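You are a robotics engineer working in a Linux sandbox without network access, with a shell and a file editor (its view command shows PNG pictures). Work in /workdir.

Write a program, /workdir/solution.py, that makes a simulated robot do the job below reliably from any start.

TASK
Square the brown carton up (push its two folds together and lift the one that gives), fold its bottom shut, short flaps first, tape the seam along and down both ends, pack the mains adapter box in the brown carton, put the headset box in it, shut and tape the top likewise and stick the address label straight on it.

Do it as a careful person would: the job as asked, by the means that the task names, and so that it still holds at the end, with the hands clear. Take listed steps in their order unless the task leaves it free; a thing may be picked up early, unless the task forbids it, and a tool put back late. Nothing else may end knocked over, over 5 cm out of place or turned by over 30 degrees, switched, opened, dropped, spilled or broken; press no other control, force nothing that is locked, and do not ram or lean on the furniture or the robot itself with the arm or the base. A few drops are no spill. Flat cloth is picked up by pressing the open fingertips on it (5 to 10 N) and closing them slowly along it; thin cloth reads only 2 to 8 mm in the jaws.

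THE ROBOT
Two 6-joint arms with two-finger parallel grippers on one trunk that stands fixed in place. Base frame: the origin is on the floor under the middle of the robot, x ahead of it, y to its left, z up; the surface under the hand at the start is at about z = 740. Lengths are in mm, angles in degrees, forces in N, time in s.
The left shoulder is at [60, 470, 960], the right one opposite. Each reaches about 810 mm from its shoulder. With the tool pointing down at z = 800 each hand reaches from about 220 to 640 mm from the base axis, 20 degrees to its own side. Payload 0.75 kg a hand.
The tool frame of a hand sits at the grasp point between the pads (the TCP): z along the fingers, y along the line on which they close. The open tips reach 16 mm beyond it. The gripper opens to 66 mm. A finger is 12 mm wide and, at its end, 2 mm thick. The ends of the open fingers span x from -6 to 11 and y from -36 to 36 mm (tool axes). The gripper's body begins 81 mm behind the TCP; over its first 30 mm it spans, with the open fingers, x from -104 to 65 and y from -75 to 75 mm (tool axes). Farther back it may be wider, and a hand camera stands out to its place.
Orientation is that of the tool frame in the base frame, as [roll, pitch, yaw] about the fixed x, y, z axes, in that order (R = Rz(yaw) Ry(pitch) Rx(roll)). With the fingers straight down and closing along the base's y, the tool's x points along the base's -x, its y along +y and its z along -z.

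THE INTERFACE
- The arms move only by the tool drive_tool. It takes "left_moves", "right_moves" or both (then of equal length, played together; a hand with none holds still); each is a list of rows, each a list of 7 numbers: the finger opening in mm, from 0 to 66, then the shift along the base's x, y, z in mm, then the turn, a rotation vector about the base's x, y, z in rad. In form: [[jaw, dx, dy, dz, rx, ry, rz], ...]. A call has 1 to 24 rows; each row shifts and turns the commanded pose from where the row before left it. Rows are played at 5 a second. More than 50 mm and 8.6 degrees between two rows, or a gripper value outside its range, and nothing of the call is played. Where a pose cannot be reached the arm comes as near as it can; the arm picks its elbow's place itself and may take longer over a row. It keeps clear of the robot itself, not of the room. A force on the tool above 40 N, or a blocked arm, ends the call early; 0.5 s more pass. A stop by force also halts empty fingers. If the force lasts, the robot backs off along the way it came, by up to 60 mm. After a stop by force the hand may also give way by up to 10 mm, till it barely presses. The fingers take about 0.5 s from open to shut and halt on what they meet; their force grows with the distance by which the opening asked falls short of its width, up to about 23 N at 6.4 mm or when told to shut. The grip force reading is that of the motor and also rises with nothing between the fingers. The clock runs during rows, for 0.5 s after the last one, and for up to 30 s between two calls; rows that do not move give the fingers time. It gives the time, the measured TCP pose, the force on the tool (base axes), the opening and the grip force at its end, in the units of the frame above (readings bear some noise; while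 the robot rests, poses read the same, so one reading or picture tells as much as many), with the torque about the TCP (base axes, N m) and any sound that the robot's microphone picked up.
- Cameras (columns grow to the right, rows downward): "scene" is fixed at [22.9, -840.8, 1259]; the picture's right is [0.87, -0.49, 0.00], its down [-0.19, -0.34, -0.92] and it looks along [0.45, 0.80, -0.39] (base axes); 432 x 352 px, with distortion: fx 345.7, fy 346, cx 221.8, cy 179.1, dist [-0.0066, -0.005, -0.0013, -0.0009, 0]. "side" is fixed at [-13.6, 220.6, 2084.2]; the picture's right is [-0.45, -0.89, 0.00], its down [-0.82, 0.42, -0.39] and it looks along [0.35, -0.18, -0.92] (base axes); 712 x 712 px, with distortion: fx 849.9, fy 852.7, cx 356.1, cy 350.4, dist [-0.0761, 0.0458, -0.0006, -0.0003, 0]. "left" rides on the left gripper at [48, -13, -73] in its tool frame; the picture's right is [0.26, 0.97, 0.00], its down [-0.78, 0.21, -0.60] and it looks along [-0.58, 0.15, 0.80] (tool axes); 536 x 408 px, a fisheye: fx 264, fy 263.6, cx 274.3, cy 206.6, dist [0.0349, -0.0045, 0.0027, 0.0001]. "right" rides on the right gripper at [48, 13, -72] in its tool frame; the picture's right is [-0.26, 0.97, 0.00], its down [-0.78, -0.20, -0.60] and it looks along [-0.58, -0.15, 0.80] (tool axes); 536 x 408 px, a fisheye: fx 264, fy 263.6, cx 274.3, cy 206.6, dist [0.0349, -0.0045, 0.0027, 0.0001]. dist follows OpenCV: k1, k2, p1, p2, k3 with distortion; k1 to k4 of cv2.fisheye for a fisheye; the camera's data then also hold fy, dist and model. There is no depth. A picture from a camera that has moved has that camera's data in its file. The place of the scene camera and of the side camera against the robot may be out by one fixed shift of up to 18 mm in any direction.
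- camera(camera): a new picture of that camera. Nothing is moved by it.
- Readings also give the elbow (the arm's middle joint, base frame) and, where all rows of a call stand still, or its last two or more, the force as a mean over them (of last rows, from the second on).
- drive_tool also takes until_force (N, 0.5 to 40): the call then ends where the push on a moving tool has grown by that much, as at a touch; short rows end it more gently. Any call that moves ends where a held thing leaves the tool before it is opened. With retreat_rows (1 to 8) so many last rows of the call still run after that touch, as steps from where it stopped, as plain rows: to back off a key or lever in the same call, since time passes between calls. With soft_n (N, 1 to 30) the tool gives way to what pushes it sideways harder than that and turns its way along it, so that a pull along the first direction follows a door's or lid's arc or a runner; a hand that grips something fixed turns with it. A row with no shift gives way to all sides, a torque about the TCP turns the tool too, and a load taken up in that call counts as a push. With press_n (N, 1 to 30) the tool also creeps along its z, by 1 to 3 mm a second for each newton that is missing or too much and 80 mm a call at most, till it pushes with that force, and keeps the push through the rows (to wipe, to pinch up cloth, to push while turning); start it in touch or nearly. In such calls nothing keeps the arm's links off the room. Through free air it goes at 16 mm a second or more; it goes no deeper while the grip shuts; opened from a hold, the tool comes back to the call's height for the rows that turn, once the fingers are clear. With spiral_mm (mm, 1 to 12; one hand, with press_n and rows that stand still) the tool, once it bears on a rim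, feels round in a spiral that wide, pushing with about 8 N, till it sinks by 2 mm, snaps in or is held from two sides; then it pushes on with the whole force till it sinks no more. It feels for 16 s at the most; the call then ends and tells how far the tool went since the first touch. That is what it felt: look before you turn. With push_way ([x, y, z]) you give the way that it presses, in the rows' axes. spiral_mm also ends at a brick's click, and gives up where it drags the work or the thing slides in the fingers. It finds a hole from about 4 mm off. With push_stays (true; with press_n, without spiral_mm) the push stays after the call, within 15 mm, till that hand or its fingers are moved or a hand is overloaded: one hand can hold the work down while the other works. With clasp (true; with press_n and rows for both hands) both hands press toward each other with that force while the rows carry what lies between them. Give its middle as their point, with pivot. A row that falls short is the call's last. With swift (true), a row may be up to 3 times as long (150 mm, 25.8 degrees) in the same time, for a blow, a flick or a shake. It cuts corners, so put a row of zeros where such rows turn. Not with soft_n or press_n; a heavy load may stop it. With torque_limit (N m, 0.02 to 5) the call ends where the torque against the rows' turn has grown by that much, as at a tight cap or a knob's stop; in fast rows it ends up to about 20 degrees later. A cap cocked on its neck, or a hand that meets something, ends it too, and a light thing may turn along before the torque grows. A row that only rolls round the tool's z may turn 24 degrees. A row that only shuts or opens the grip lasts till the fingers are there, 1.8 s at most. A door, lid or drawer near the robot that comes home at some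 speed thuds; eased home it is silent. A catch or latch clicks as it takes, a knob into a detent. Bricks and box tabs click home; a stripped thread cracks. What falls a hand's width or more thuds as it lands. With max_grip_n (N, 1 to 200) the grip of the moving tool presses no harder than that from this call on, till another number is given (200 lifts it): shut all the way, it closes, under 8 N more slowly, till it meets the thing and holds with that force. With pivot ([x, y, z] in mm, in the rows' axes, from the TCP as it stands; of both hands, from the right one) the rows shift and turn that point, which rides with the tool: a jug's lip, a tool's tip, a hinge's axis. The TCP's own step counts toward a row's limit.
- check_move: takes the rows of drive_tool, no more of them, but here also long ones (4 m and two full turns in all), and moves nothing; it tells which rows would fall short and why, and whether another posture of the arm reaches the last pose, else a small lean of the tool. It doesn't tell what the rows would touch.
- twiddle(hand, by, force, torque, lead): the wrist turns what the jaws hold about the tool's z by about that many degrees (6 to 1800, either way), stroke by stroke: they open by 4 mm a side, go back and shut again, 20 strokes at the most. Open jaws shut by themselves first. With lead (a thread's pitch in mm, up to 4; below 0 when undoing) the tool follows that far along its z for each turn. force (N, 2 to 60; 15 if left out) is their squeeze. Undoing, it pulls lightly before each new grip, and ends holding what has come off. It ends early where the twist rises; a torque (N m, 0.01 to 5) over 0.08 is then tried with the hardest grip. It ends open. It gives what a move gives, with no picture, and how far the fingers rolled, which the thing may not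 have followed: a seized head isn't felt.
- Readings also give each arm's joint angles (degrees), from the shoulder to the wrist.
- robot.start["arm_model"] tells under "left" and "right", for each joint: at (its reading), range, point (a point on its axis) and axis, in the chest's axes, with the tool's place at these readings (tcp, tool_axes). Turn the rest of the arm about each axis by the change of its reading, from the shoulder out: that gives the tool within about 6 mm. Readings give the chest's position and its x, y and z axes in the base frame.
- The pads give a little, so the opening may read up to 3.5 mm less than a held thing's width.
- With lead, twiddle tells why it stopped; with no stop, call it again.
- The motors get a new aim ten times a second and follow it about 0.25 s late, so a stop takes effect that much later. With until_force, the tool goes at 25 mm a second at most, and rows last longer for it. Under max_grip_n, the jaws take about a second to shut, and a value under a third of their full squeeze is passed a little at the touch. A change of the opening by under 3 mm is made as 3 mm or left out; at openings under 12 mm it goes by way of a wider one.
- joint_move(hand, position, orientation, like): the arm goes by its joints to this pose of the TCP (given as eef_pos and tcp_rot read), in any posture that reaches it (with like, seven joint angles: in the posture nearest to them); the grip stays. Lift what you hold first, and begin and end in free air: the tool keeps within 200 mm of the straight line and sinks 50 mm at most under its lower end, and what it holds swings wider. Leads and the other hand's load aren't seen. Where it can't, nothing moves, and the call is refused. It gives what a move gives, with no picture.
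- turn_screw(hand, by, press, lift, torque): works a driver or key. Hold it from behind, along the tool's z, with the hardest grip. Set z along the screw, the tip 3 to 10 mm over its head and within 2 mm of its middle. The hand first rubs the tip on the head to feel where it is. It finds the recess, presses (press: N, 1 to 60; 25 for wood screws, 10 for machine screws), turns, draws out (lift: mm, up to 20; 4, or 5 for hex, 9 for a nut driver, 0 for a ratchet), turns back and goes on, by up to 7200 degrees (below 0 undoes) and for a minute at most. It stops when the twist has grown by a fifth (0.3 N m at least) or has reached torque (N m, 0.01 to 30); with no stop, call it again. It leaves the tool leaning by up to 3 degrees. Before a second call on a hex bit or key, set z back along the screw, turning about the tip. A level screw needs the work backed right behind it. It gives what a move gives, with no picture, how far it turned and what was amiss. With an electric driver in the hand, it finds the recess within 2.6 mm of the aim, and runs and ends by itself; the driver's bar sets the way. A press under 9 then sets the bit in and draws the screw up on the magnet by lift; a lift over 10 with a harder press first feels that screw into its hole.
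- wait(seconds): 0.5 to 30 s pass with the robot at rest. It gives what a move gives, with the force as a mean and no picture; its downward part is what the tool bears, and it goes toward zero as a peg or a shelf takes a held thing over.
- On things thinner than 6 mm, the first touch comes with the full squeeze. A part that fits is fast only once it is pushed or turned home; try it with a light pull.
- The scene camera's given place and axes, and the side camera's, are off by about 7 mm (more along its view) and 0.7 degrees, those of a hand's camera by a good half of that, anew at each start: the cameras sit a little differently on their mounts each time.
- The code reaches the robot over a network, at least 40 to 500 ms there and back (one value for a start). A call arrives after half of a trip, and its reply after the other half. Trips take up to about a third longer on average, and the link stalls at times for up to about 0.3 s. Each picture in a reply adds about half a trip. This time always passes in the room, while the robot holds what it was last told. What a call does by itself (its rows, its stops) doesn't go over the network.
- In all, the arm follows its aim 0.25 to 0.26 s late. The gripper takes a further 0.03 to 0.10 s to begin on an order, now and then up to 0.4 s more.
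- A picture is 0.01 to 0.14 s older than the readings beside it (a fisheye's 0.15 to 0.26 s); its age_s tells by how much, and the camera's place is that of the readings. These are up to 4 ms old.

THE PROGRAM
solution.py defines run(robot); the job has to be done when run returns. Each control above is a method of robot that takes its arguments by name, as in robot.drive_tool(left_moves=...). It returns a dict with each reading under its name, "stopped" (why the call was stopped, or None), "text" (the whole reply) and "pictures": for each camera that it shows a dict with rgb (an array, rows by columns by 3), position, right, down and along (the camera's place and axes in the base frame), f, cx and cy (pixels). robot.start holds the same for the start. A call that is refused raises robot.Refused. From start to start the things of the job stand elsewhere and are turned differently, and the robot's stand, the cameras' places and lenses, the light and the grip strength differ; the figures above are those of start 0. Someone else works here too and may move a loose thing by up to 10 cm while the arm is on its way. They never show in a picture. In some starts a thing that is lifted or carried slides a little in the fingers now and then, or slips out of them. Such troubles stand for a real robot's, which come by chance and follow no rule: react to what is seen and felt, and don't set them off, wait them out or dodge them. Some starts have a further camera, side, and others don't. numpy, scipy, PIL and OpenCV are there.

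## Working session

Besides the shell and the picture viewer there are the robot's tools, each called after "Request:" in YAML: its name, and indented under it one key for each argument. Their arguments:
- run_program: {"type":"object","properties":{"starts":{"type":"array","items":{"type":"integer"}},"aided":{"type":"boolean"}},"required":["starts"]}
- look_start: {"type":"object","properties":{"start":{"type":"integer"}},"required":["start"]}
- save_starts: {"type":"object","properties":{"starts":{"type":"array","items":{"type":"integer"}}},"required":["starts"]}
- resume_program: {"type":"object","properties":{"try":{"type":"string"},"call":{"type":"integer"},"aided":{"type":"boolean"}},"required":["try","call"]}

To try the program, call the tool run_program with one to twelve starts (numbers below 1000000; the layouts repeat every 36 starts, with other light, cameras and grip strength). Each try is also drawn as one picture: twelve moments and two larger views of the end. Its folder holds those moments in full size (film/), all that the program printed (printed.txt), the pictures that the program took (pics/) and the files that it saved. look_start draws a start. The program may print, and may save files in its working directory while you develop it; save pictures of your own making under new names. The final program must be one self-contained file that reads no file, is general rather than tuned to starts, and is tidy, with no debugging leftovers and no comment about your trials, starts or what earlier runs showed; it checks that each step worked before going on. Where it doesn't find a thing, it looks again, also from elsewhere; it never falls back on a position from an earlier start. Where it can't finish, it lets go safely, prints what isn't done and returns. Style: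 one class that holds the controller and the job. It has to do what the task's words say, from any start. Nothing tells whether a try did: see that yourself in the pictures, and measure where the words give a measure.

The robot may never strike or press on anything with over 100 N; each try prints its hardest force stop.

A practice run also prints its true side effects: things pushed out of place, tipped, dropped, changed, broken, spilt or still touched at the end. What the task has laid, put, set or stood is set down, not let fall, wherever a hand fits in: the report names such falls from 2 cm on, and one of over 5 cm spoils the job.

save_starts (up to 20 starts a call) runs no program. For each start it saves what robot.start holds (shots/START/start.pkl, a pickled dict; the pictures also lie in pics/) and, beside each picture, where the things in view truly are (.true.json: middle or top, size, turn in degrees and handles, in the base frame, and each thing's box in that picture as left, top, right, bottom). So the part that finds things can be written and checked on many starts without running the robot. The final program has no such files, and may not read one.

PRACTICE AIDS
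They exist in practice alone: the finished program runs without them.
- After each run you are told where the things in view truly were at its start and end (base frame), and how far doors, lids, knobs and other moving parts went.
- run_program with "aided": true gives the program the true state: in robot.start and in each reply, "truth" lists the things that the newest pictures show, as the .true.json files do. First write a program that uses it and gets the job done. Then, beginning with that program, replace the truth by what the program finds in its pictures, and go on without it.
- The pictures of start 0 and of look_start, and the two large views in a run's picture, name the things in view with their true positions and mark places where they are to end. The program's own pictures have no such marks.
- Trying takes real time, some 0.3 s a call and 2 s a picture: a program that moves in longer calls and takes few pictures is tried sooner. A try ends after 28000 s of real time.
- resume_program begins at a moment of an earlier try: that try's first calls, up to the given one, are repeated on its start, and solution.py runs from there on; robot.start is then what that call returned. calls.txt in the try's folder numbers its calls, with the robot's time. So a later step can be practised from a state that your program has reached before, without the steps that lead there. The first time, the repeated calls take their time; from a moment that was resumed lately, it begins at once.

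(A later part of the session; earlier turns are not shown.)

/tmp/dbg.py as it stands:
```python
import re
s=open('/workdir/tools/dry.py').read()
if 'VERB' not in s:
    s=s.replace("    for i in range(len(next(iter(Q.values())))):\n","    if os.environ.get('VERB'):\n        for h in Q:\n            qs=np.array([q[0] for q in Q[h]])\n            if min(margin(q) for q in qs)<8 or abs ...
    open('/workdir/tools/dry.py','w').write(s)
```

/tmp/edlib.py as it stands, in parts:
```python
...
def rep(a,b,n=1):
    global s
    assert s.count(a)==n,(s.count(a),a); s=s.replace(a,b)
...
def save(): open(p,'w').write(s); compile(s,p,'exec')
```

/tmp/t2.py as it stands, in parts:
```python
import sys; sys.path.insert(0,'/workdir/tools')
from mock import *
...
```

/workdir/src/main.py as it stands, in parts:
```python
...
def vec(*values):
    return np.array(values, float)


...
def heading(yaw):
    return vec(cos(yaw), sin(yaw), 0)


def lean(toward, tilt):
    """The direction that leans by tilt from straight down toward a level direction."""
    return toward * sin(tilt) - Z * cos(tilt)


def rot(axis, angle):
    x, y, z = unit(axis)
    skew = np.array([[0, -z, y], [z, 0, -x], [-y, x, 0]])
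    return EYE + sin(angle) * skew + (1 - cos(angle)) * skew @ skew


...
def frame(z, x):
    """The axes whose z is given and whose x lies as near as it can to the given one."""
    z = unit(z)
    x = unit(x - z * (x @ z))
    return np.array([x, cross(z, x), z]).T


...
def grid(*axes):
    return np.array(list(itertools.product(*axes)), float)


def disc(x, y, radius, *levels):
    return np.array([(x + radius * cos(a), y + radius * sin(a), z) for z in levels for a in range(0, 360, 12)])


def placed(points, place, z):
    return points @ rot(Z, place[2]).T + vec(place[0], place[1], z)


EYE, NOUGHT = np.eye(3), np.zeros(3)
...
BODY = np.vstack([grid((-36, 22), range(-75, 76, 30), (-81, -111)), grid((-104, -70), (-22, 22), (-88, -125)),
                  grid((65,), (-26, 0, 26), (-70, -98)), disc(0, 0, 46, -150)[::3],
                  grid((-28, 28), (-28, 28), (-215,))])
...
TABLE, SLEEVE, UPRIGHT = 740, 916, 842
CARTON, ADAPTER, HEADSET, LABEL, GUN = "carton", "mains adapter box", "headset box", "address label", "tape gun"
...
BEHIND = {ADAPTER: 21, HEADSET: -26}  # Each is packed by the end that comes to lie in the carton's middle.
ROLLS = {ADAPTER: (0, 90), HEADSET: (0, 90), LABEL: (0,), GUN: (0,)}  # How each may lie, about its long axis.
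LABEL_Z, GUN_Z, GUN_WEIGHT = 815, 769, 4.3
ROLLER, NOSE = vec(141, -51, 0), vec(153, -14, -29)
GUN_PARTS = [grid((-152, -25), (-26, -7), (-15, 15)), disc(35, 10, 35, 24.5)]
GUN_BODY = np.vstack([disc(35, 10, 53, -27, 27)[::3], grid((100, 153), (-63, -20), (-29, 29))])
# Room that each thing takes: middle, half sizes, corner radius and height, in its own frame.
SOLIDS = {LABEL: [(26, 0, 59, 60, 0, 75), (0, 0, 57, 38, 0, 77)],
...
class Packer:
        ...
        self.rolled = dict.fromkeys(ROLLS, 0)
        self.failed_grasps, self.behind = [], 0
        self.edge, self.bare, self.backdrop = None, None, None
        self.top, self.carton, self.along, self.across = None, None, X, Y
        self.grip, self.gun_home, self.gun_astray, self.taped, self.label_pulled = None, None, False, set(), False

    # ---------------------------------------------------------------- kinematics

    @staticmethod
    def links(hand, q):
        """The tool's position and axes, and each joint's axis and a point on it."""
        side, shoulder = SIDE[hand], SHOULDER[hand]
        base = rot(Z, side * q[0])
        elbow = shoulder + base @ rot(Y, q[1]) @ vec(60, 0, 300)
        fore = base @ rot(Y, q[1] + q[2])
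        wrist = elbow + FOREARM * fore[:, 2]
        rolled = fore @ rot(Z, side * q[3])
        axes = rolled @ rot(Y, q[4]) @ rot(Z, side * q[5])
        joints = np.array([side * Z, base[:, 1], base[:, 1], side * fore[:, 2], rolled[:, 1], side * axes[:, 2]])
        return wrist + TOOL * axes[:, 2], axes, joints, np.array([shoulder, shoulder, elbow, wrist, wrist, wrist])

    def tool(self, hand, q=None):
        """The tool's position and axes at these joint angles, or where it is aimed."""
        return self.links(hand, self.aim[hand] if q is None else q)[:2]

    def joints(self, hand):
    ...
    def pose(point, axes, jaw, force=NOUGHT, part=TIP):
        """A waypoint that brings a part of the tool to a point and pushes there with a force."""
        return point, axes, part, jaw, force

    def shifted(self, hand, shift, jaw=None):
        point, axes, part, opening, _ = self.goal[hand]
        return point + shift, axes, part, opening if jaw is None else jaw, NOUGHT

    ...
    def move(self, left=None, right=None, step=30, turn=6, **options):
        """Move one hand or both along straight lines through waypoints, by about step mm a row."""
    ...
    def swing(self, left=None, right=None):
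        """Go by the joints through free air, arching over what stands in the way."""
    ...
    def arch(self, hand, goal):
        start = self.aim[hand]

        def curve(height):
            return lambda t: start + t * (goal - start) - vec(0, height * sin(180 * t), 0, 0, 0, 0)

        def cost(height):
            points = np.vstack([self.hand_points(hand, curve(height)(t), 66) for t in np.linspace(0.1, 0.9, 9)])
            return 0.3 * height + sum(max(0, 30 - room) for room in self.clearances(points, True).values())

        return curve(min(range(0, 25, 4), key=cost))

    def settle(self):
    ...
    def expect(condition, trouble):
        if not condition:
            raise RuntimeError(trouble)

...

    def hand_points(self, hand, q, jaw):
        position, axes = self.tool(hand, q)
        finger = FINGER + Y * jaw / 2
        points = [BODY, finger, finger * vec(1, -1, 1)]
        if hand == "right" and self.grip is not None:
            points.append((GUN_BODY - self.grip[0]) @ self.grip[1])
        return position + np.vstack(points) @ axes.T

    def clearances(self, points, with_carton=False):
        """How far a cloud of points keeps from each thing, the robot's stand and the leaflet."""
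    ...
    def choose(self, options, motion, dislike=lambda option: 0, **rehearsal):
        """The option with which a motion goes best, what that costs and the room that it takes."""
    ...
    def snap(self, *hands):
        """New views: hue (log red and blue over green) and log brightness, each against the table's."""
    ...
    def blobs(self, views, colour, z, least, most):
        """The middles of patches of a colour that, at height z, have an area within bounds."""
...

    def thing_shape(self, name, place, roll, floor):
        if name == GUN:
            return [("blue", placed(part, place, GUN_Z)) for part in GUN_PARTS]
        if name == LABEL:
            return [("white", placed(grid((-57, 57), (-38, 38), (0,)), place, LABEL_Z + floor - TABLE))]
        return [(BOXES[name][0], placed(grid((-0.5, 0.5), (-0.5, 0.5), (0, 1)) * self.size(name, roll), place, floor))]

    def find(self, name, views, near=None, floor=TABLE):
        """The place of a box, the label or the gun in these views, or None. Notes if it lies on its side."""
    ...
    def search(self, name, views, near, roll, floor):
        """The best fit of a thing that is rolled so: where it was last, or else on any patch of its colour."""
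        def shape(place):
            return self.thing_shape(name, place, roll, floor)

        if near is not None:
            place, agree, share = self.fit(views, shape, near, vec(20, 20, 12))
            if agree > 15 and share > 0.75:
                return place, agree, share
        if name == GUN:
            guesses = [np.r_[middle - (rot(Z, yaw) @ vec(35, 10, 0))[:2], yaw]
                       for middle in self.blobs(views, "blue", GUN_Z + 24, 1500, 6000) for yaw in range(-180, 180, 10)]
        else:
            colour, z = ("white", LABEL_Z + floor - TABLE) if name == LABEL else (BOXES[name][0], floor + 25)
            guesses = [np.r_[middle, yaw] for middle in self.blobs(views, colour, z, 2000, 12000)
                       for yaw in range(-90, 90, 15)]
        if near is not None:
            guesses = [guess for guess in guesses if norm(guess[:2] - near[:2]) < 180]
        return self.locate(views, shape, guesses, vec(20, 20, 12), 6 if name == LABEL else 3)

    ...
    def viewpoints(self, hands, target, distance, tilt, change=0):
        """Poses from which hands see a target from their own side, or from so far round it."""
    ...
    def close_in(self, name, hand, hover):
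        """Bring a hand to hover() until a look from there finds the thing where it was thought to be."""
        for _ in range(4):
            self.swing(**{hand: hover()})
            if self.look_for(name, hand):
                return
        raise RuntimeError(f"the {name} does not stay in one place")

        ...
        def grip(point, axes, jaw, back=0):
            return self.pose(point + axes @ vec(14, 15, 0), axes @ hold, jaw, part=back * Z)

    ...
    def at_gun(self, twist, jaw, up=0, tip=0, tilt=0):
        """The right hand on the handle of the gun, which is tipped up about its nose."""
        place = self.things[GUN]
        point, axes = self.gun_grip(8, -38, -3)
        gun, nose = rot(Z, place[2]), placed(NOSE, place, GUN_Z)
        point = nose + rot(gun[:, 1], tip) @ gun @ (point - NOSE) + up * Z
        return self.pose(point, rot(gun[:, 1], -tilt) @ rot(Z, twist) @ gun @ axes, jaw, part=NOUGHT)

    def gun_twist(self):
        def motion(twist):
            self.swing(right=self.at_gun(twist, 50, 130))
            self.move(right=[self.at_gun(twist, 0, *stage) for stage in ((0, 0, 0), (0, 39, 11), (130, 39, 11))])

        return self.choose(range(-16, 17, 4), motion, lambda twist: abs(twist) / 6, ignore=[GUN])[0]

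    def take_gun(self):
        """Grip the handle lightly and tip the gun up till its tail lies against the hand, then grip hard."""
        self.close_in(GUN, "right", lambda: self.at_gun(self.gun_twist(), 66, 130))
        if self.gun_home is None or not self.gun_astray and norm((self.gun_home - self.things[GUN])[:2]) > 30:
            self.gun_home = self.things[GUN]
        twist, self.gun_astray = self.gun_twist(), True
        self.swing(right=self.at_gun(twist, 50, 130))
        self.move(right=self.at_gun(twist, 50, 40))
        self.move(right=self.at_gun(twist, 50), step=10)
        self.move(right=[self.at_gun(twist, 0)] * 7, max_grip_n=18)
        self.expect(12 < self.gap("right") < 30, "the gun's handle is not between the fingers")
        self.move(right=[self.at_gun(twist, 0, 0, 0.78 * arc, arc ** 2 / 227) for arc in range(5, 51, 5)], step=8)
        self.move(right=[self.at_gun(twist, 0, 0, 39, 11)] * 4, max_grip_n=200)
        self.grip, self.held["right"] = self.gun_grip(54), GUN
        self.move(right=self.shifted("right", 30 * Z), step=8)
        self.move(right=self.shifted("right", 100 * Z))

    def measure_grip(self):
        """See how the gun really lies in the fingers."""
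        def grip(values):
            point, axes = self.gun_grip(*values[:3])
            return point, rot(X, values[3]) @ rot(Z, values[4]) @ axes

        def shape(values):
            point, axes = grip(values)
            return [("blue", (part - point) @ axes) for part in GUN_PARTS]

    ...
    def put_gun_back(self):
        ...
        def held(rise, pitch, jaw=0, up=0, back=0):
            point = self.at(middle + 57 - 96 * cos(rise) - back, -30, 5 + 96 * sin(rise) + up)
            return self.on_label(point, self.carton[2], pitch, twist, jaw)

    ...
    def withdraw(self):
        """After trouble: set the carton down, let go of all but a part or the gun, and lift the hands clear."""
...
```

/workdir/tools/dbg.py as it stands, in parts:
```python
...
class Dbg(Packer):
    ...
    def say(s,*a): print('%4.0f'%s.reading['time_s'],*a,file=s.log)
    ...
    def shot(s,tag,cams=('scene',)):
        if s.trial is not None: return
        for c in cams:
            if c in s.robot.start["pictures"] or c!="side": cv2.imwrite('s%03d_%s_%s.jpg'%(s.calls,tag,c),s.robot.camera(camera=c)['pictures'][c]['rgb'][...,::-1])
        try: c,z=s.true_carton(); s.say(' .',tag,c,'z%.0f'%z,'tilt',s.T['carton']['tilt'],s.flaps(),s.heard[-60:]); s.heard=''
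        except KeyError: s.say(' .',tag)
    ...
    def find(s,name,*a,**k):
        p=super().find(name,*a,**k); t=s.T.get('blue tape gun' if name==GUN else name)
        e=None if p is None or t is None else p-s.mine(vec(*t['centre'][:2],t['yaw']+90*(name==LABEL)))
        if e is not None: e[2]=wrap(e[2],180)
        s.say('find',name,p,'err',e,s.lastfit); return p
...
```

View /tmp/a.png

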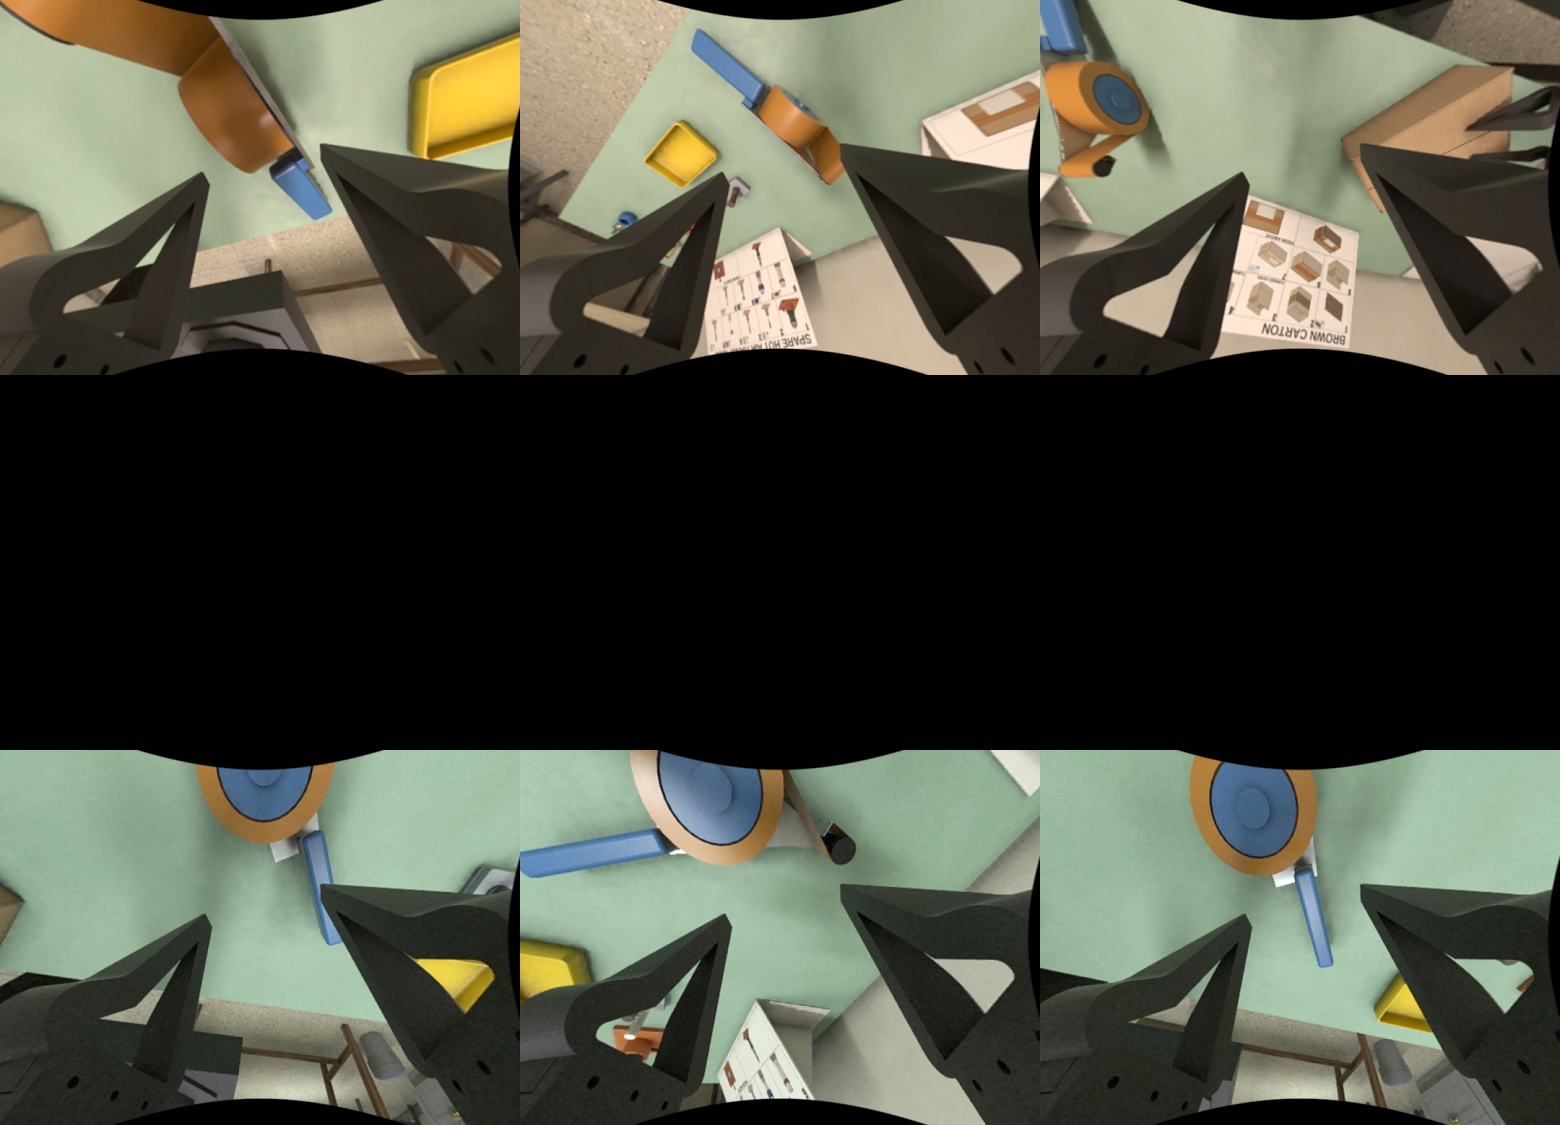

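```bash
cd /workdir; cat tools/edlib.py
cat > /tmp/e1.py <<'E'
import sys; sys.path.insert(0,'/workdir/tools')
from edlib import *
rep('''            points = np.vstack([self.hand_points(hand, curve(height)(t), 66) for t in np.linspace(0.1, 0.9, 9)])
            return 0.3 * height + sum(max(0, 30 - room) for room in self.clearances(points, True).values())

        return curve(min(range(0, 25, 4), key=cost))
''','''            points = np.vstack([self.hand_points(hand, curve(height)(t), 66, load) for t in np.linspace(0.1, 0.9, 13)])
            return 0.3 * height + sum(max(0, 30 - room) for room in self.clearances(points, True).values())

        return curve(min(range(0, 41 if len(load) else 25, 4), key=cost))
''')
rep('''        start = self.aim[hand]

        def curve(height):''','''        start, load = self.aim[hand], [HELD_LABEL] if self.held[hand] == LABEL else []

        def curve(height):''')
rep('''    def hand_points(self, hand, q, jaw):''','''    def hand_points(self, hand, q, jaw, load=()):''')
rep('''        points = [BODY, finger, finger * vec(1, -1, 1)]''','''        points = [BODY, finger, finger * vec(1, -1, 1), *load]''')
rep('''LABEL_Z, GUN_Z, GUN_WEIGHT = 815, 769, 4.3
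''','''LABEL_Z, GUN_Z, GUN_WEIGHT = 815, 769, 4.3
HELD_LABEL = grid((-90, 0, 90), (-45, 45), (60, 125))  # Where in the tool frame a pinched label may droop to.
GUN_STANCES = {0: (0, GUN_Z), -90: (19.5, 789), 90: (7, 786), 180: (0, GUN_Z)}  # By its roll: nose's rise, height.
''')
rep('''LABEL: (0,), GUN: (0,)}  # How each may lie, about its long axis.''','''LABEL: (0,), GUN: (0, -90, 90, 180)}  # About their long axes.''')
rep('''    def thing_shape(self, name, place, roll, floor):
        if name == GUN:
            return [("blue", placed(part, place, GUN_Z)) for part in GUN_PARTS]
''','''    @staticmethod
    def on_gun(points, place, roll):
        rise, z = GUN_STANCES[roll]
        return placed(points @ (rot(Y, -rise) @ rot(X, roll)).T, place, z)

    def thing_shape(self, name, place, roll, floor):
        if name == GUN:
            parts = (("blue", HANDLE), ("card", TAPE_ROLL) if roll else ("blue", HUB))
            return [(colour, self.on_gun(part, place, roll)) for colour, part in parts]
''')
rep('''GUN_PARTS = [grid((-152, -25), (-26, -7), (-15, 15)), disc(35, 10, 35, 24.5)]
GUN_BODY = np.vstack([disc(35, 10, 53, -27, 27)[::3], grid((100, 153), (-63, -20), (-29, 29))])
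''','''HANDLE, HUB, TAPE_ROLL = grid((-152, -25), (-26, -7), (-15, 15)), disc(35, 10, 35, 24.5), disc(35, 10, 53, -24, 24)
GUN_BODY = np.vstack([disc(35, 10, 53, -27, 27)[::3], grid((100, 153), (-63, -20), (-29, 29))])
''')
rep('''(part - point) @ axes) for part in GUN_PARTS]''','''(part - point) @ axes) for part in (HANDLE, HUB)]''')
rep('''            guesses = [np.r_[middle - (rot(Z, yaw) @ vec(35, 10, 0))[:2], yaw]
                       for middle in self.blobs(views, "blue", GUN_Z + 24, 1500, 6000) for yaw in range(-180, 180, 10)]
''','''            mark = self.on_gun((HANDLE if roll else HUB).mean(0), NOUGHT, roll)
            guesses = [np.r_[middle - (rot(Z, yaw) @ mark)[:2], yaw]
                       for middle in self.blobs(views, "blue", mark[2], 1500, 8000) for yaw in range(-180, 180, 10)]
''')
rep('''    def take_gun(self):
        """Grip the handle lightly and tip the gun up till its tail lies against the hand, then grip hard."""
        self.close_in(GUN, "right", lambda: self.at_gun(self.gun_twist(), 66, 130))
''','''    def topple_motion(self, twist):
        """Push the gun that stands on its edge over onto its plate."""
        place, roll = self.things[GUN], self.rolled[GUN]

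        def by_roll(way, up):
            point = self.on_gun(vec(35, 10, way), place, roll) + up * Z
            return self.pose(point, frame(-Z, heading(place[2] + twist)), 0)

        self.swing(right=by_roll(55, 130))
        self.move(right=by_roll(55, 35), step=15)
        self.move(right=by_roll(-35, 35), step=6)
        self.move(right=by_roll(-35, 130))

    def upend_motion(self, twist):
        """Let the upturned gun hang by its tail, turn it round and lay it down on its plate."""
        def by_tail(place, side, tip, up=0, tilt=0, jaw=0):
            nose = placed(vec(NOSE[0], 16.5 * side, NOSE[2]), place, GUN_Z)
            point = nose + rot(Z, place[2]) @ rot(Y, tip) @ vec(-268, 0, -NOSE[2]) + up * Z
            axes = frame(lean(heading(place[2]), tilt), heading(place[2] + twist) * side)
            return self.pose(point, axes, jaw, part=NOUGHT)

        here, home = self.things[GUN], self.gun_home
        self.swing(right=by_tail(here, 1, 0, 130, jaw=50))
        self.move(right=[by_tail(here, 1, 0, up, jaw=50) for up in (40, 0)], step=15)
        self.move(right=[by_tail(here, 1, 0)] * 7, max_grip_n=18)
        self.move(right=[by_tail(here, 1, tip) for tip in range(10, 71, 10)] + [by_tail(here, 1, 70, 70)], step=15)
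        self.swing(right=by_tail(home, -1, 70, 70))
        self.move(right=[by_tail(home, -1, 70, 70, 45), by_tail(home, -1, 70, 0, 45)], step=15)
        self.move(right=[by_tail(home, -1, tip, 0, 0.64 * tip) for tip in range(60, -1, -10)], step=12)
        self.move(right=[by_tail(home, -1, 0, up, jaw=50) for up in (0, 0, 0, 130)], max_grip_n=200)

    def right_gun(self):
        """Bring the gun to lie on its plate, if it has fallen otherwise."""
        for _ in range(3):
            self.close_in(GUN, "right", lambda: self.at_gun(self.gun_twist(), 66, 130))
            if not self.rolled[GUN]:
                return
            motion = self.upend_motion if self.rolled[GUN] == 180 else self.topple_motion
            motion(self.choose((0, 180), motion, ignore=[GUN])[0])
            if self.rolled[GUN] == 180:
                self.things[GUN] = self.gun_home
            self.rolled[GUN] = 0
        raise RuntimeError("the tape gun does not lie on its plate")

    def take_gun(self):
        """Grip the handle lightly and tip the gun up till its tail lies against the hand, then grip hard."""
        self.right_gun()
''')
save()
E
python3 /tmp/e1.py; python3 /tmp/t2.py 3 9 15 19 20 22 23 25 33 0 4
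```

```text
p='/workdir/src/main.py'; s=open(p).read()
def rep(a,b,n=1):
    global s
    assert s.count(a)==n,(s.count(a),a); s=s.replace(a,b)
def between(a,b,new):
    global s
    i=s.index(a); j=s.index(b,i) if b else len(s); s=s[:i]+new+s[j:]
def save(): open(p,'w').write(s); compile(s,p,'exec')
3 [ 0. 15.] 0 pull (10, [23, 25, 116, 156, 39, -75], 161, 193) min 156 swing (56, [67, 34, 96, -137, 36, -122], 53, 63)
9 [30. 15.] 6 pull (10, [49, 27, 115, -137, 46, -108], 40, 181) min 38 swing (50, [54, 30, 104, 149, 39, -63], 45, 62)
15 [40. 29.] 13 pull (10, [56, 28, 105, -107, 41, -119], 27, 181) min 14 swing (49, [55, 28, 110, 140, 47, -57], 40, 62)
19 [ 0. 15.] 0 pull (10, [22, 22, 122, 155, 41, -75], 187, 221) min 169 swing (57, [74, 31, 101, -131, 42, -125], 53, 63)
20 [30. 15.] 6 pull (10, [57, 26, 118, -123, 53, -113], 37, 197) min 34 swing (50, [60, 27, 111, 159, 41, -71], 45, 62)
22 [40. 36.] 15 pull (10, [50, 28, 100, -130, 16, -107], 23, 117) min 15 swing (49, [54, 28, 109, 138, 47, -56], 40, 62)
23 [30. 36.] 24 pull (10, [54, 27, 99, -103, 18, -136], 8, 91) min 3 swing (50, [60, 27, 111, 159, 41, -71], 45, 62)
25 [30. 36.] 15 pull (10, [54, 24, 104, -99, 25, -134], 19, 122) min 16 swing (50, [60, 27, 111, 159, 41, -71], 45, 62)
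33 [30. 15.] 6 pull (10, [52, 35, 100, -134, 40, -114], 20, 163) min 14 swing (50, [60, 27, 111, 159, 41, -71], 45, 62)
0 [10. 15.] 2 pull (10, [56, 33, 101, -100, 58, -134], 35, 222) min 34 swing (15, [70, 28, 106, -153, 38, -107], 40, 63)
4 [ 0. 22.] 2 pull (10, [55, 45, 72, -70, 80, -155], 46, 274) min 34 swing (15, [74, 31, 101, -131, 42, -125], 51, 63)
```

```bash
cd /workdir; cat > solution.py <<'E'
import sys; sys.path.insert(0,'/workdir/tools')
from dbg import *
def run(robot):
    s=Dbg(robot,900); s.trace=('upend_motion','topple_motion'); s.pics=(); s.most=99
    def state(tag):
        s.robot.camera(camera='scene'); s.shot(tag); g=s.T.get('blue tape gun',{}); s.say('STATE',tag,'rolled',s.rolled[GUN],{k:g.get(k) for k in('centre','yaw','tilt','handles','t')})
    def looks():
        s.swing(right=s.at_gun(0,66,150)); v=s.snap('right'); s.find(GUN,v,s.things[GUN])
        s.swing(**s.viewpoints(['right'],vec(*s.things[GUN][:2],TABLE),380,15)); v=s.snap('right'); s.find(GUN,v,s.things[GUN])
    def flip():
        s.right_gun(); s.gun_home=s.things[GUN].copy(); s.gun_astray=True
        s.things[GUN]=s.things[GUN]+np.r_[-33*heading(s.things[GUN][2]+90)[:2],0]
        s.upend_motion(s.choose((0,180),s.upend_motion,ignore=[GUN])[0]); looks(); state('flipped')
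    def back():
        s.right_gun(); state('righted')
    def edge(roll):
        s.take_gun(); s.measure_grip(); home=s.gun_home
        body=np.vstack([GUN_BODY,HANDLE])
        def pose(o,up=0,jaw=0):
            pitch,dy=o; G=rot(Z,home[2]+dy)@rot(Y,pitch)@rot(X,roll); c=vec(*home[:2],TABLE+4+up-(body@G.T)[:,2].min())
            return s.pose(c+G@s.grip[0],G@s.grip[1],jaw,part=NOUGHT)
        def motion(o):
            s.swing(right=pose(o,90)); s.move(right=pose(o),step=10)
            s.expect(s.hand_points('right',s.aim['right'],66)[:38,2].min()>TABLE+8,'low')
        try: o=s.choose(grid((15,20,25,30,40),(0,-20,20,-40,40)),motion,lambda o:o[0]/2+abs(o[1])/5,ignore=[GUN])[0]
        except RuntimeError: s.put_gun_back(); raise
        s.say('edge',roll,o); motion(o); p=pose(o,0,66); s.grip=s.held['right']=None
        s.move(right=[p]*4); s.move(right=s.shifted('right',-70*s.tool('right')[1][:,2]),step=12); s.move(right=s.shifted('right',120*Z))
        s.things[GUN]=home.copy(); looks(); state('dropped')
    for name,f in (('survey',s.survey),('flip',flip),('back',back),('edge',lambda:edge(-88)),('back',back),('edge',lambda:edge(88)),('back',back)):
        try: f()
        except (RuntimeError,robot.Refused) as e:
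            s.say('FAIL',name,repr(e),[(f.name,f.lineno) for f in traceback.extract_tb(e.__traceback__) if f.filename.endswith('main.py')]); print(name,repr(e)[:100]); state('fail')
            if name in('back','survey'): return
            s.withdraw()
E
python3 -c "import ast;ast.parse(open('/workdir/solution.py').read())"
```

```text
(no output)
```

Request:
run_program:
  starts: [0,3,12,17,24,28]
  aided: true

```text
start 0: the program ran to its end; ended at 158 s after 100 calls; force stops 0; side effects: none; picture: runs/099_start0/film.png
truly, at the start (base frame, mm): brown carton middle [471.0, -62.0, 742.0], turned -88.0 degrees; mains adapter box middle [308.0, 115.0, 758.0], turned 91.0 degrees; brown carton inside top [427.0, -63.0, 818.0], turned -88.0 degrees; headset box middle [404.0, 240.0, 756.0], turned 153.0 degrees; address label middle [583.0, 140.0, 815.0], turned -76.0 degrees; brown carton front bottom flap middle [383.0, -65.0, 742.0], turned to 0.0 degrees (shut 90.0, open 0.0); brown carton left bottom flap middle [385.0, -30.0, 748.0], turned to 0.0 degrees (shut 90.0, open 0.0); brown carton back bottom flap middle [389.0, -215.0, 751.0], turned to 0.0 degrees (shut 90.0, open 0.0); brown carton right bottom flap middle [394.0, -250.0, 744.0], turned to -0.0 degrees (shut 90.0, open 0.0); brown carton left wall middle [470.0, -27.0, 748.0], turned to 2.0 degrees (shut 90.0, open 0.0); brown carton back wall middle [478.0, -211.0, 751.0], turned to 178.0 degrees (shut 90.0, open 0.0); brown carton right wall middle [479.0, -247.0, 744.0], turned to 2.0 degrees (shut 90.0, open 0.0); brown carton left top flap middle [555.0, -23.0, 748.0], turned to 0.0 degrees (shut 90.0, open 0.0); brown carton front top flap middle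 [560.0, -58.0, 742.0], turned to 0.0 degrees (shut 90.0, open 0.0); label feeder middle [608.0, 146.0, 777.0], turned -76.0 degrees; brown carton back top flap middle [566.0, -208.0, 751.0], turned to 0.0 degrees (shut 90.0, open 0.0)
truly, at the end (base frame, mm): brown carton middle [471.0, -62.0, 742.0], turned -88.0 degrees; mains adapter box middle [308.0, 115.0, 758.0], turned 91.0 degrees; brown carton inside top [427.0, -63.0, 818.0], turned -88.0 degrees; headset box middle [404.0, 240.0, 756.0], turned 153.0 degrees; address label middle [583.0, 140.0, 815.0], turned -76.0 degrees; blue tape gun middle [466.0, -606.0, 796.0], turned 52.0 degrees; label feeder middle [608.0, 146.0, 777.0], turned -76.0 degrees; brown carton left wall middle [470.0, -27.0, 748.0], turned to 2.0 degrees (shut 90.0, open 0.0); brown carton left top flap middle [555.0, -23.0, 748.0], turned to 0.0 degrees (shut 90.0, open 0.0); brown carton left bottom flap middle [385.0, -30.0, 748.0], turned to 0.0 degrees (shut 90.0, open 0.0); brown carton front top flap middle [560.0, -58.0, 742.0], turned to 0.0 degrees (shut 90.0, open 0.0); brown carton front bottom flap middle [383.0, -65.0, 742.0], turned to 0.0 degrees (shut 90.0, open 0.0); burnt heater middle [506.0, -769.0, 783.0], turned -90.0 degrees; scrap tray middle [362.0, -802.0, 755.0], turned -89.0 degrees; new heater middle [506.0, -821.0, 783.0], turned -90.0 degrees; heater stand middle [506.0, -795.0, 748.0], turned -90.0 degrees
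truly, parts that move: brown carton front bottom flap turns from 90 (shut) to 0 (open) degrees: 0 at the start, 0 to 0 on the way, 0 at the end; brown carton left bottom flap turns from 90 (shut) to 0 (open) degrees: 0 at the start, 0 to 0 on the way, 0 at the end; brown carton back bottom flap turns from 90 (shut) to 0 (open) degrees: 0 at the start, 0 to 0 on the way, 0 at the end; brown carton right bottom flap turns from 90 (shut) to 0 (open) degrees: -0 at the start, -0 to -0 on the way, -0 at the end; brown carton left wall turns from 90 (shut) to 0 (open) degrees: 2 at the start, 2 to 2 on the way, 2 at the end; brown carton back wall turns from 90 (shut) to 0 (open) degrees: 178 at the start, 178 to 178 on the way, 178 at the end; brown carton right wall turns from 90 (shut) to 0 (open) degrees: 2 at the start, 2 to 2 on the way, 2 at the end; brown carton left top flap turns from 90 (shut) to 0 (open) degrees: 0 at the start, 0 to 0 on the way, 0 at the end
flip RuntimeError("there is no way within the arms' reach")
back RuntimeError('the tape gun is not to be seen')

start 3: the program ran to its end; ended at 162 s after 99 calls; force stops 0; side effects: none; picture: runs/099_start3/film.png
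truly, at the start (base frame, mm): brown carton middle [470.0, -78.0, 742.0], turned -99.0 degrees; mains adapter box middle [380.0, 133.0, 758.0], turned 77.0 degrees; brown carton inside top [426.0, -71.0, 818.0], turned -99.0 degrees; headset box middle [471.0, 111.0, 756.0], turned -105.0 degrees; address label middle [622.0, 145.0, 815.0], turned -128.0 degrees; brown carton back bottom flap middle [360.0, -213.0, 751.0], turned to 0.0 degrees (shut 90.0, open 0.0); brown carton back wall middle [448.0, -226.0, 751.0], turned to 178.0 degrees (shut 90.0, open 0.0); brown carton right bottom flap middle [358.0, -248.0, 744.0], turned to -0.0 degrees (shut 90.0, open 0.0); brown carton front bottom flap middle [382.0, -65.0, 742.0], turned to 0.0 degrees (shut 90.0, open 0.0); brown carton left bottom flap middle [391.0, -31.0, 748.0], turned to 0.0 degrees (shut 90.0, open 0.0); brown carton back top flap middle [535.0, -240.0, 751.0], turned to 0.0 degrees (shut 90.0, open 0.0); brown carton left wall middle [475.0, -43.0, 748.0], turned to 2.0 degrees (shut 90.0, open 0.0); brown carton front top flap middle [558.0, -91.0, 742.0], turned to 0.0 degrees (shut 90.0, open 0.0); brown carton left top flap middle [559.0, -56.0, 748.0], turned to 0.0 degrees (shut 90.0, open 0.0); label feeder middle [642.0, 129.0, 777.0], turned -128.0 degrees; blue tape gun middle [590.0, -476.0, 769.0], turned -6.0 degrees
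truly, at the end (base frame, mm): brown carton middle [470.0, -78.0, 742.0], turned -99.0 degrees; mains adapter box middle [380.0, 133.0, 758.0], turned 77.0 degrees; brown carton inside top [426.0, -71.0, 818.0], turned -99.0 degrees; headset box middle [471.0, 111.0, 756.0], turned -105.0 degrees; address label middle [622.0, 145.0, 815.0], turned -128.0 degrees; label feeder middle [642.0, 129.0, 777.0], turned -128.0 degrees; brown carton left wall middle [475.0, -43.0, 748.0], turned to 2.0 degrees (shut 90.0, open 0.0); scrap tray middle [416.0, -745.0, 755.0], turned -90.0 degrees; burnt heater middle [556.0, -719.0, 783.0], turned -90.0 degrees; brown carton left bottom flap middle [391.0, -31.0, 748.0], turned to 0.0 degrees (shut 90.0, open 0.0); brown carton left top flap middle [559.0, -56.0, 748.0], turned to 0.0 degrees (shut 90.0, open 0.0); blue tape gun middle [657.0, -504.0, 827.0], turned 7.0 degrees; brown carton front bottom flap middle [382.0, -65.0, 742.0], turned to 0.0 degrees (shut 90.0, open 0.0); new heater middle [556.0, -771.0, 783.0], turned -90.0 degrees; brown carton front top flap middle [558.0, -91.0, 742.0], turned to 0.0 degrees (shut 90.0, open 0.0); heater stand middle [556.0, -745.0, 748.0], turned -90.0 degrees
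truly, parts that move: brown carton back bottom flap turns from 90 (shut) to 0 (open) degrees: 0 at the start, 0 to 0 on the way, 0 at the end; brown carton back wall turns from 90 (shut) to 0 (open) degrees: 178 at the start, 178 to 178 on the way, 178 at the end; brown carton right bottom flap turns from 90 (shut) to 0 (open) degrees: -0 at the start, -0 to -0 on the way, -0 at the end; brown carton front bottom flap turns from 90 (shut) to 0 (open) degrees: 0 at the start, 0 to 0 on the way, 0 at the end; brown carton left bottom flap turns from 90 (shut) to 0 (open) degrees: 0 at the start, 0 to 0 on the way, 0 at the end; brown carton back top flap turns from 90 (shut) to 0 (open) degrees: 0 at the start, 0 to 0 on the way, 0 at the end; brown carton left wall turns from 90 (shut) to 0 (open) degrees: 2 at the start, 2 to 2 on the way, 2 at the end; brown carton front top flap turns from 90 (shut) to 0 (open) degrees: 0 at the start, 0 to 0 on the way, 0 at the end
flip RuntimeError("there is no way within the arms' reach")
edge RuntimeError('the right arm cannot reach [ 549. -489.  922.]')
back RuntimeError('the tape gun is not to be seen')

start 12: the program ran to its end; ended at 150 s after 69 calls; force stops 0; side effects: none; picture: runs/099_start12/film.png
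truly, at the start (base frame, mm): brown carton middle [469.0, -239.0, 742.0], turned -99.0 degrees; mains adapter box middle [393.0, 15.0, 758.0], turned 46.0 degrees; brown carton inside top [425.0, -232.0, 818.0], turned -99.0 degrees; headset box middle [401.0, 141.0, 756.0], turned 1.0 degrees; address label middle [528.0, 111.0, 815.0], turned -96.0 degrees; brown carton back wall middle [447.0, -387.0, 751.0], turned to 178.0 degrees (shut 90.0, open 0.0); brown carton back top flap middle [534.0, -400.0, 751.0], turned to 0.0 degrees (shut 90.0, open 0.0); brown carton back bottom flap middle [359.0, -373.0, 751.0], turned to 0.0 degrees (shut 90.0, open 0.0); brown carton front top flap middle [557.0, -252.0, 742.0], turned to 0.0 degrees (shut 90.0, open 0.0); brown carton left wall middle [475.0, -204.0, 748.0], turned to 2.0 degrees (shut 90.0, open 0.0); brown carton left top flap middle [559.0, -217.0, 748.0], turned to 0.0 degrees (shut 90.0, open 0.0); brown carton front bottom flap middle [382.0, -225.0, 742.0], turned to 0.0 degrees (shut 90.0, open 0.0); brown carton left bottom flap middle [391.0, -191.0, 748.0], turned to 0.0 degrees (shut 90.0, open 0.0); leaflet middle [761.0, -268.0, 873.0], turned -101.0 degrees; blue tape gun middle [457.0, -643.0, 769.0], turned -6.0 degrees; label feeder middle [554.0, 108.0, 777.0], turned -96.0 degrees
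truly, at the end (base frame, mm): brown carton middle [469.0, -239.0, 742.0], turned -99.0 degrees; mains adapter box middle [393.0, 15.0, 758.0], turned 46.0 degrees; brown carton inside top [425.0, -232.0, 818.0], turned -99.0 degrees; headset box middle [401.0, 141.0, 756.0], turned 1.0 degrees; address label middle [528.0, 111.0, 815.0], turned -96.0 degrees; label feeder middle [554.0, 108.0, 777.0], turned -96.0 degrees; blue tape gun middle [460.0, -676.0, 767.0], turned -6.0 degrees; brown carton left bottom flap middle [391.0, -191.0, 748.0], turned to 0.0 degrees (shut 90.0, open 0.0); brown carton back wall middle [447.0, -387.0, 751.0], turned to 178.0 degrees (shut 90.0, open 0.0); brown carton back bottom flap middle [359.0, -373.0, 751.0], turned to 0.0 degrees (shut 90.0, open 0.0); brown carton left wall middle [475.0, -204.0, 748.0], turned to 2.0 degrees (shut 90.0, open 0.0); brown carton front bottom flap middle [382.0, -225.0, 742.0], turned to 0.0 degrees (shut 90.0, open 0.0); brown carton back top flap middle [534.0, -400.0, 751.0], turned to 0.0 degrees (shut 90.0, open 0.0); brown carton left top flap middle [559.0, -217.0, 748.0], turned to 0.0 degrees (shut 90.0, open 0.0); brown carton front top flap middle [557.0, -252.0, 742.0], turned to 0.0 degrees (shut 90.0, open 0.0)
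truly, parts that move: brown carton back wall turns from 90 (shut) to 0 (open) degrees: 178 at the start, 178 to 178 on the way, 178 at the end; brown carton back top flap turns from 90 (shut) to 0 (open) degrees: 0 at the start, 0 to 0 on the way, 0 at the end; brown carton back bottom flap turns from 90 (shut) to 0 (open) degrees: 0 at the start, 0 to 0 on the way, 0 at the end; brown carton front top flap turns from 90 (shut) to 0 (open) degrees: 0 at the start, 0 to 0 on the way, 0 at the end; brown carton left wall turns from 90 (shut) to 0 (open) degrees: 2 at the start, 2 to 2 on the way, 2 at the end; brown carton left top flap turns from 90 (shut) to 0 (open) degrees: 0 at the start, 0 to 0 on the way, 0 at the end; brown carton front bottom flap turns from 90 (shut) to 0 (open) degrees: 0 at the start, 0 to 0 on the way, 0 at the end; brown carton left bottom flap turns from 90 (shut) to 0 (open) degrees: 0 at the start, 0 to 0 on the way, 0 at the end
back RuntimeError('the tape gun is not to be seen')

start 17: the program ran to its end; ended at 168 s after 98 calls; force stops 0; side effects: none; picture: runs/099_start17/film.png
truly, at the start (base frame, mm): brown carton middle [366.0, 0.0, 742.0], turned -90.0 degrees; mains adapter box middle [370.0, 208.0, 758.0], turned -178.0 degrees; brown carton inside top [321.0, 0.0, 818.0], turned -90.0 degrees; headset box middle [370.0, 327.0, 756.0], turned 116.0 degrees; address label middle [481.0, 255.0, 815.0], turned -90.0 degrees; brown carton front bottom flap middle [277.0, 0.0, 742.0], turned to 0.0 degrees (shut 90.0, open 0.0); brown carton left bottom flap middle [281.0, 35.0, 748.0], turned to 0.0 degrees (shut 90.0, open 0.0); brown carton left wall middle [366.0, 35.0, 748.0], turned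 to 2.0 degrees (shut 90.0, open 0.0); brown carton back bottom flap middle [277.0, -150.0, 751.0], turned to 0.0 degrees (shut 90.0, open 0.0); brown carton back wall middle [366.0, -150.0, 751.0], turned to 178.0 degrees (shut 90.0, open 0.0); brown carton left top flap middle [451.0, 35.0, 748.0], turned to 0.0 degrees (shut 90.0, open 0.0); brown carton front top flap middle [455.0, 0.0, 742.0], turned to 0.0 degrees (shut 90.0, open 0.0); brown carton back top flap middle [455.0, -150.0, 751.0], turned to 0.0 degrees (shut 90.0, open 0.0); label feeder middle [507.0, 255.0, 777.0], turned -90.0 degrees; blue tape gun middle [400.0, -411.0, 769.0], turned 10.0 degrees
truly, at the end (base frame, mm): brown carton middle [366.0, 0.0, 742.0], turned -90.0 degrees; mains adapter box middle [370.0, 208.0, 758.0], turned -178.0 degrees; brown carton inside top [321.0, 0.0, 818.0], turned -90.0 degrees; headset box middle [370.0, 327.0, 756.0], turned 116.0 degrees; address label middle [481.0, 255.0, 815.0], turned -90.0 degrees; blue tape gun middle [337.0, -420.0, 789.0], turned 10.0 degrees; burnt heater middle [456.0, -669.0, 783.0], turned -90.0 degrees; new heater middle [456.0, -721.0, 783.0], turned -90.0 degrees; label feeder middle [507.0, 255.0, 777.0], turned -90.0 degrees; brown carton left wall middle [366.0, 35.0, 748.0], turned to 2.0 degrees (shut 90.0, open 0.0); scrap tray middle [316.0, -695.0, 755.0], turned -90.0 degrees; heater stand middle [456.0, -695.0, 748.0], turned -90.0 degrees; brown carton left bottom flap middle [281.0, 35.0, 748.0], turned to 0.0 degrees (shut 90.0, open 0.0); brown carton left top flap middle [451.0, 35.0, 748.0], turned to 0.0 degrees (shut 90.0, open 0.0); brown carton front bottom flap middle [277.0, 0.0, 742.0], turned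 to 0.0 degrees (shut 90.0, open 0.0); brown carton front top flap middle [455.0, 0.0, 742.0], turned to 0.0 degrees (shut 90.0, open 0.0)
truly, parts that move: brown carton front bottom flap turns from 90 (shut) to 0 (open) degrees: 0 at the start, 0 to 0 on the way, 0 at the end; brown carton left bottom flap turns from 90 (shut) to 0 (open) degrees: 0 at the start, 0 to 0 on the way, 0 at the end; brown carton left wall turns from 90 (shut) to 0 (open) degrees: 2 at the start, 2 to 2 on the way, 2 at the end; brown carton back bottom flap turns from 90 (shut) to 0 (open) degrees: 0 at the start, 0 to 0 on the way, 0 at the end; brown carton back wall turns from 90 (shut) to 0 (open) degrees: 178 at the start, 178 to 178 on the way, 178 at the end; brown carton left top flap turns from 90 (shut) to 0 (open) degrees: 0 at the start, 0 to 0 on the way, 0 at the end; brown carton front top flap turns from 90 (shut) to 0 (open) degrees: 0 at the start, 0 to 0 on the way, 0 at the end; brown carton back top flap turns from 90 (shut) to 0 (open) degrees: 0 at the start, 0 to 0 on the way, 0 at the end
flip RuntimeError("there is no way within the arms' reach")
edge RuntimeError('a move was cut short (right hand out of reach, approached as far as the arm can)')
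back RuntimeError('the tape gun is not to be seen')

start 24: the program ran to its end; ended at 154 s after 100 calls; force stops 0; side effects: none; picture: runs/099_start24/film.png
truly, at the start (base frame, mm): brown carton middle [366.0, -50.0, 742.0], turned -90.0 degrees; mains adapter box middle [244.0, 263.0, 758.0], turned -97.0 degrees; brown carton inside top [321.0, -50.0, 818.0], turned -90.0 degrees; headset box middle [380.0, 165.0, 756.0], turned -121.0 degrees; address label middle [481.0, 205.0, 815.0], turned -90.0 degrees; label feeder middle [507.0, 205.0, 777.0], turned -90.0 degrees; brown carton left wall middle [366.0, -15.0, 748.0], turned to 2.0 degrees (shut 90.0, open 0.0); brown carton left bottom flap middle [281.0, -15.0, 748.0], turned to 0.0 degrees (shut 90.0, open 0.0); brown carton front bottom flap middle [277.0, -50.0, 742.0], turned to 0.0 degrees (shut 90.0, open 0.0); brown carton left top flap middle [451.0, -15.0, 748.0], turned to 0.0 degrees (shut 90.0, open 0.0); brown carton front top flap middle [455.0, -50.0, 742.0], turned to 0.0 degrees (shut 90.0, open 0.0); brown carton back wall middle [366.0, -200.0, 751.0], turned to 178.0 degrees (shut 90.0, open 0.0); brown carton back bottom flap middle [277.0, -200.0, 751.0], turned to 0.0 degrees (shut 90.0, open 0.0); brown carton back top flap middle [455.0, -200.0, 751.0], turned to 0.0 degrees (shut 90.0, open 0.0)
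truly, at the end (base frame, mm): brown carton middle [366.0, -50.0, 742.0], turned -90.0 degrees; mains adapter box middle [244.0, 263.0, 758.0], turned -97.0 degrees; brown carton inside top [321.0, -50.0, 818.0], turned -90.0 degrees; headset box middle [380.0, 165.0, 756.0], turned -121.0 degrees; address label middle [481.0, 205.0, 815.0], turned -90.0 degrees; blue tape gun middle [328.0, -573.0, 789.0], turned 40.0 degrees; brown carton left wall middle [366.0, -15.0, 748.0], turned to 2.0 degrees (shut 90.0, open 0.0); brown carton left bottom flap middle [281.0, -15.0, 748.0], turned to 0.0 degrees (shut 90.0, open 0.0); burnt heater middle [456.0, -719.0, 783.0], turned -90.0 degrees; brown carton left top flap middle [451.0, -15.0, 748.0], turned to 0.0 degrees (shut 90.0, open 0.0); label feeder middle [507.0, 205.0, 777.0], turned -90.0 degrees; brown carton front bottom flap middle [277.0, -50.0, 742.0], turned to 0.0 degrees (shut 90.0, open 0.0); brown carton front top flap middle [455.0, -50.0, 742.0], turned to 0.0 degrees (shut 90.0, open 0.0); new heater middle [456.0, -771.0, 783.0], turned -90.0 degrees; scrap tray middle [316.0, -745.0, 755.0], turned -90.0 degrees; heater stand middle [456.0, -745.0, 748.0], turned -90.0 degrees
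truly, parts that move: brown carton left wall turns from 90 (shut) to 0 (open) degrees: 2 at the start, 2 to 2 on the way, 2 at the end; brown carton left bottom flap turns from 90 (shut) to 0 (open) degrees: 0 at the start, 0 to 0 on the way, 0 at the end; brown carton front bottom flap turns from 90 (shut) to 0 (open) degrees: 0 at the start, 0 to 0 on the way, 0 at the end; brown carton left top flap turns from 90 (shut) to 0 (open) degrees: 0 at the start, 0 to 0 on the way, 0 at the end; brown carton front top flap turns from 90 (shut) to 0 (open) degrees: 0 at the start, 0 to 0 on the way, 0 at the end; brown carton back wall turns from 90 (shut) to 0 (open) degrees: 178 at the start, 178 to 178 on the way, 178 at the end; brown carton back bottom flap turns from 90 (shut) to 0 (open) degrees: 0 at the start, 0 to 0 on the way, 0 at the end; brown carton back top flap turns from 90 (shut) to 0 (open) degrees: 0 at the start, 0 to 0 on the way, 0 at the end
flip RuntimeError("there is no way within the arms' reach")
back RuntimeError('the tape gun is not to be seen')

start 28: the program ran to its end; ended at 333 s after 172 calls; force stops 0; side effects: none; picture: runs/099_start28/film.png
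truly, at the start (base frame, mm): brown carton middle [421.0, -200.0, 742.0], turned -86.0 degrees; mains adapter box middle [409.0, -12.0, 758.0], turned 81.0 degrees; brown carton inside top [377.0, -204.0, 818.0], turned -86.0 degrees; headset box middle [397.0, 155.0, 756.0], turned -116.0 degrees; address label middle [633.0, 111.0, 815.0], turned -111.0 degrees; brown carton back bottom flap middle [343.0, -356.0, 751.0], turned to 0.0 degrees (shut 90.0, open 0.0); brown carton front bottom flap middle [333.0, -207.0, 742.0], turned to 0.0 degrees (shut 90.0, open 0.0); brown carton left bottom flap middle [334.0, -171.0, 748.0], turned to 0.0 degrees (shut 90.0, open 0.0); brown carton back wall middle [432.0, -350.0, 751.0], turned to 178.0 degrees (shut 90.0, open 0.0); brown carton left wall middle [419.0, -165.0, 748.0], turned to 2.0 degrees (shut 90.0, open 0.0); brown carton right bottom flap middle [350.0, -391.0, 744.0], turned to -0.0 degrees (shut 90.0, open 0.0); brown carton left top flap middle [504.0, -159.0, 748.0], turned to 0.0 degrees (shut 90.0, open 0.0); brown carton back top flap middle [520.0, -344.0, 751.0], turned to 0.0 degrees (shut 90.0, open 0.0); brown carton front top flap middle [510.0, -194.0, 742.0], turned to 0.0 degrees (shut 90.0, open 0.0)
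truly, at the end (base frame, mm): brown carton middle [421.0, -200.0, 742.0], turned -86.0 degrees; mains adapter box middle [409.0, -12.0, 758.0], turned 81.0 degrees; brown carton inside top [377.0, -204.0, 818.0], turned -86.0 degrees; headset box middle [397.0, 155.0, 756.0], turned -116.0 degrees; address label middle [633.0, 111.0, 815.0], turned -111.0 degrees; brown carton left wall middle [419.0, -165.0, 748.0], turned to 2.0 degrees (shut 90.0, open 0.0); brown carton left bottom flap middle [334.0, -171.0, 748.0], turned to 0.0 degrees (shut 90.0, open 0.0); brown carton right bottom flap middle [350.0, -391.0, 744.0], turned to -0.0 degrees (shut 90.0, open 0.0); blue tape gun middle [580.0, -590.0, 827.0], turned 14.0 degrees; brown carton left top flap middle [504.0, -159.0, 748.0], turned to 0.0 degrees (shut 90.0, open 0.0); brown carton back bottom flap middle [343.0, -356.0, 751.0], turned to 0.0 degrees (shut 90.0, open 0.0); brown carton back wall middle [432.0, -350.0, 751.0], turned to 178.0 degrees (shut 90.0, open 0.0); brown carton front bottom flap middle [333.0, -207.0, 742.0], turned to 0.0 degrees (shut 90.0, open 0.0); brown carton front top flap middle [510.0, -194.0, 742.0], turned to 0.0 degrees (shut 90.0, open 0.0); label feeder middle [657.0, 102.0, 777.0], turned -111.0 degrees; brown carton back top flap middle [520.0, -344.0, 751.0], turned to 0.0 degrees (shut 90.0, open 0.0)
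truly, parts that move: brown carton back bottom flap turns from 90 (shut) to 0 (open) degrees: 0 at the start, 0 to 0 on the way, 0 at the end; brown carton front bottom flap turns from 90 (shut) to 0 (open) degrees: 0 at the start, 0 to 0 on the way, 0 at the end; brown carton left bottom flap turns from 90 (shut) to 0 (open) degrees: 0 at the start, 0 to 0 on the way, 0 at the end; brown carton back wall turns from 90 (shut) to 0 (open) degrees: 178 at the start, 178 to 178 on the way, 178 at the end; brown carton left wall turns from 90 (shut) to 0 (open) degrees: 2 at the start, 2 to 2 on the way, 2 at the end; brown carton right bottom flap turns from 90 (shut) to 0 (open) degrees: -0 at the start, -0 to -0 on the way, -0 at the end; brown carton left top flap turns from 90 (shut) to 0 (open) degrees: 0 at the start, 0 to 0 on the way, 0 at the end; brown carton back top flap turns from 90 (shut) to 0 (open) degrees: 0 at the start, 0 to 0 on the way, 0 at the end
back RuntimeError('the tape gun is not to be seen')
```

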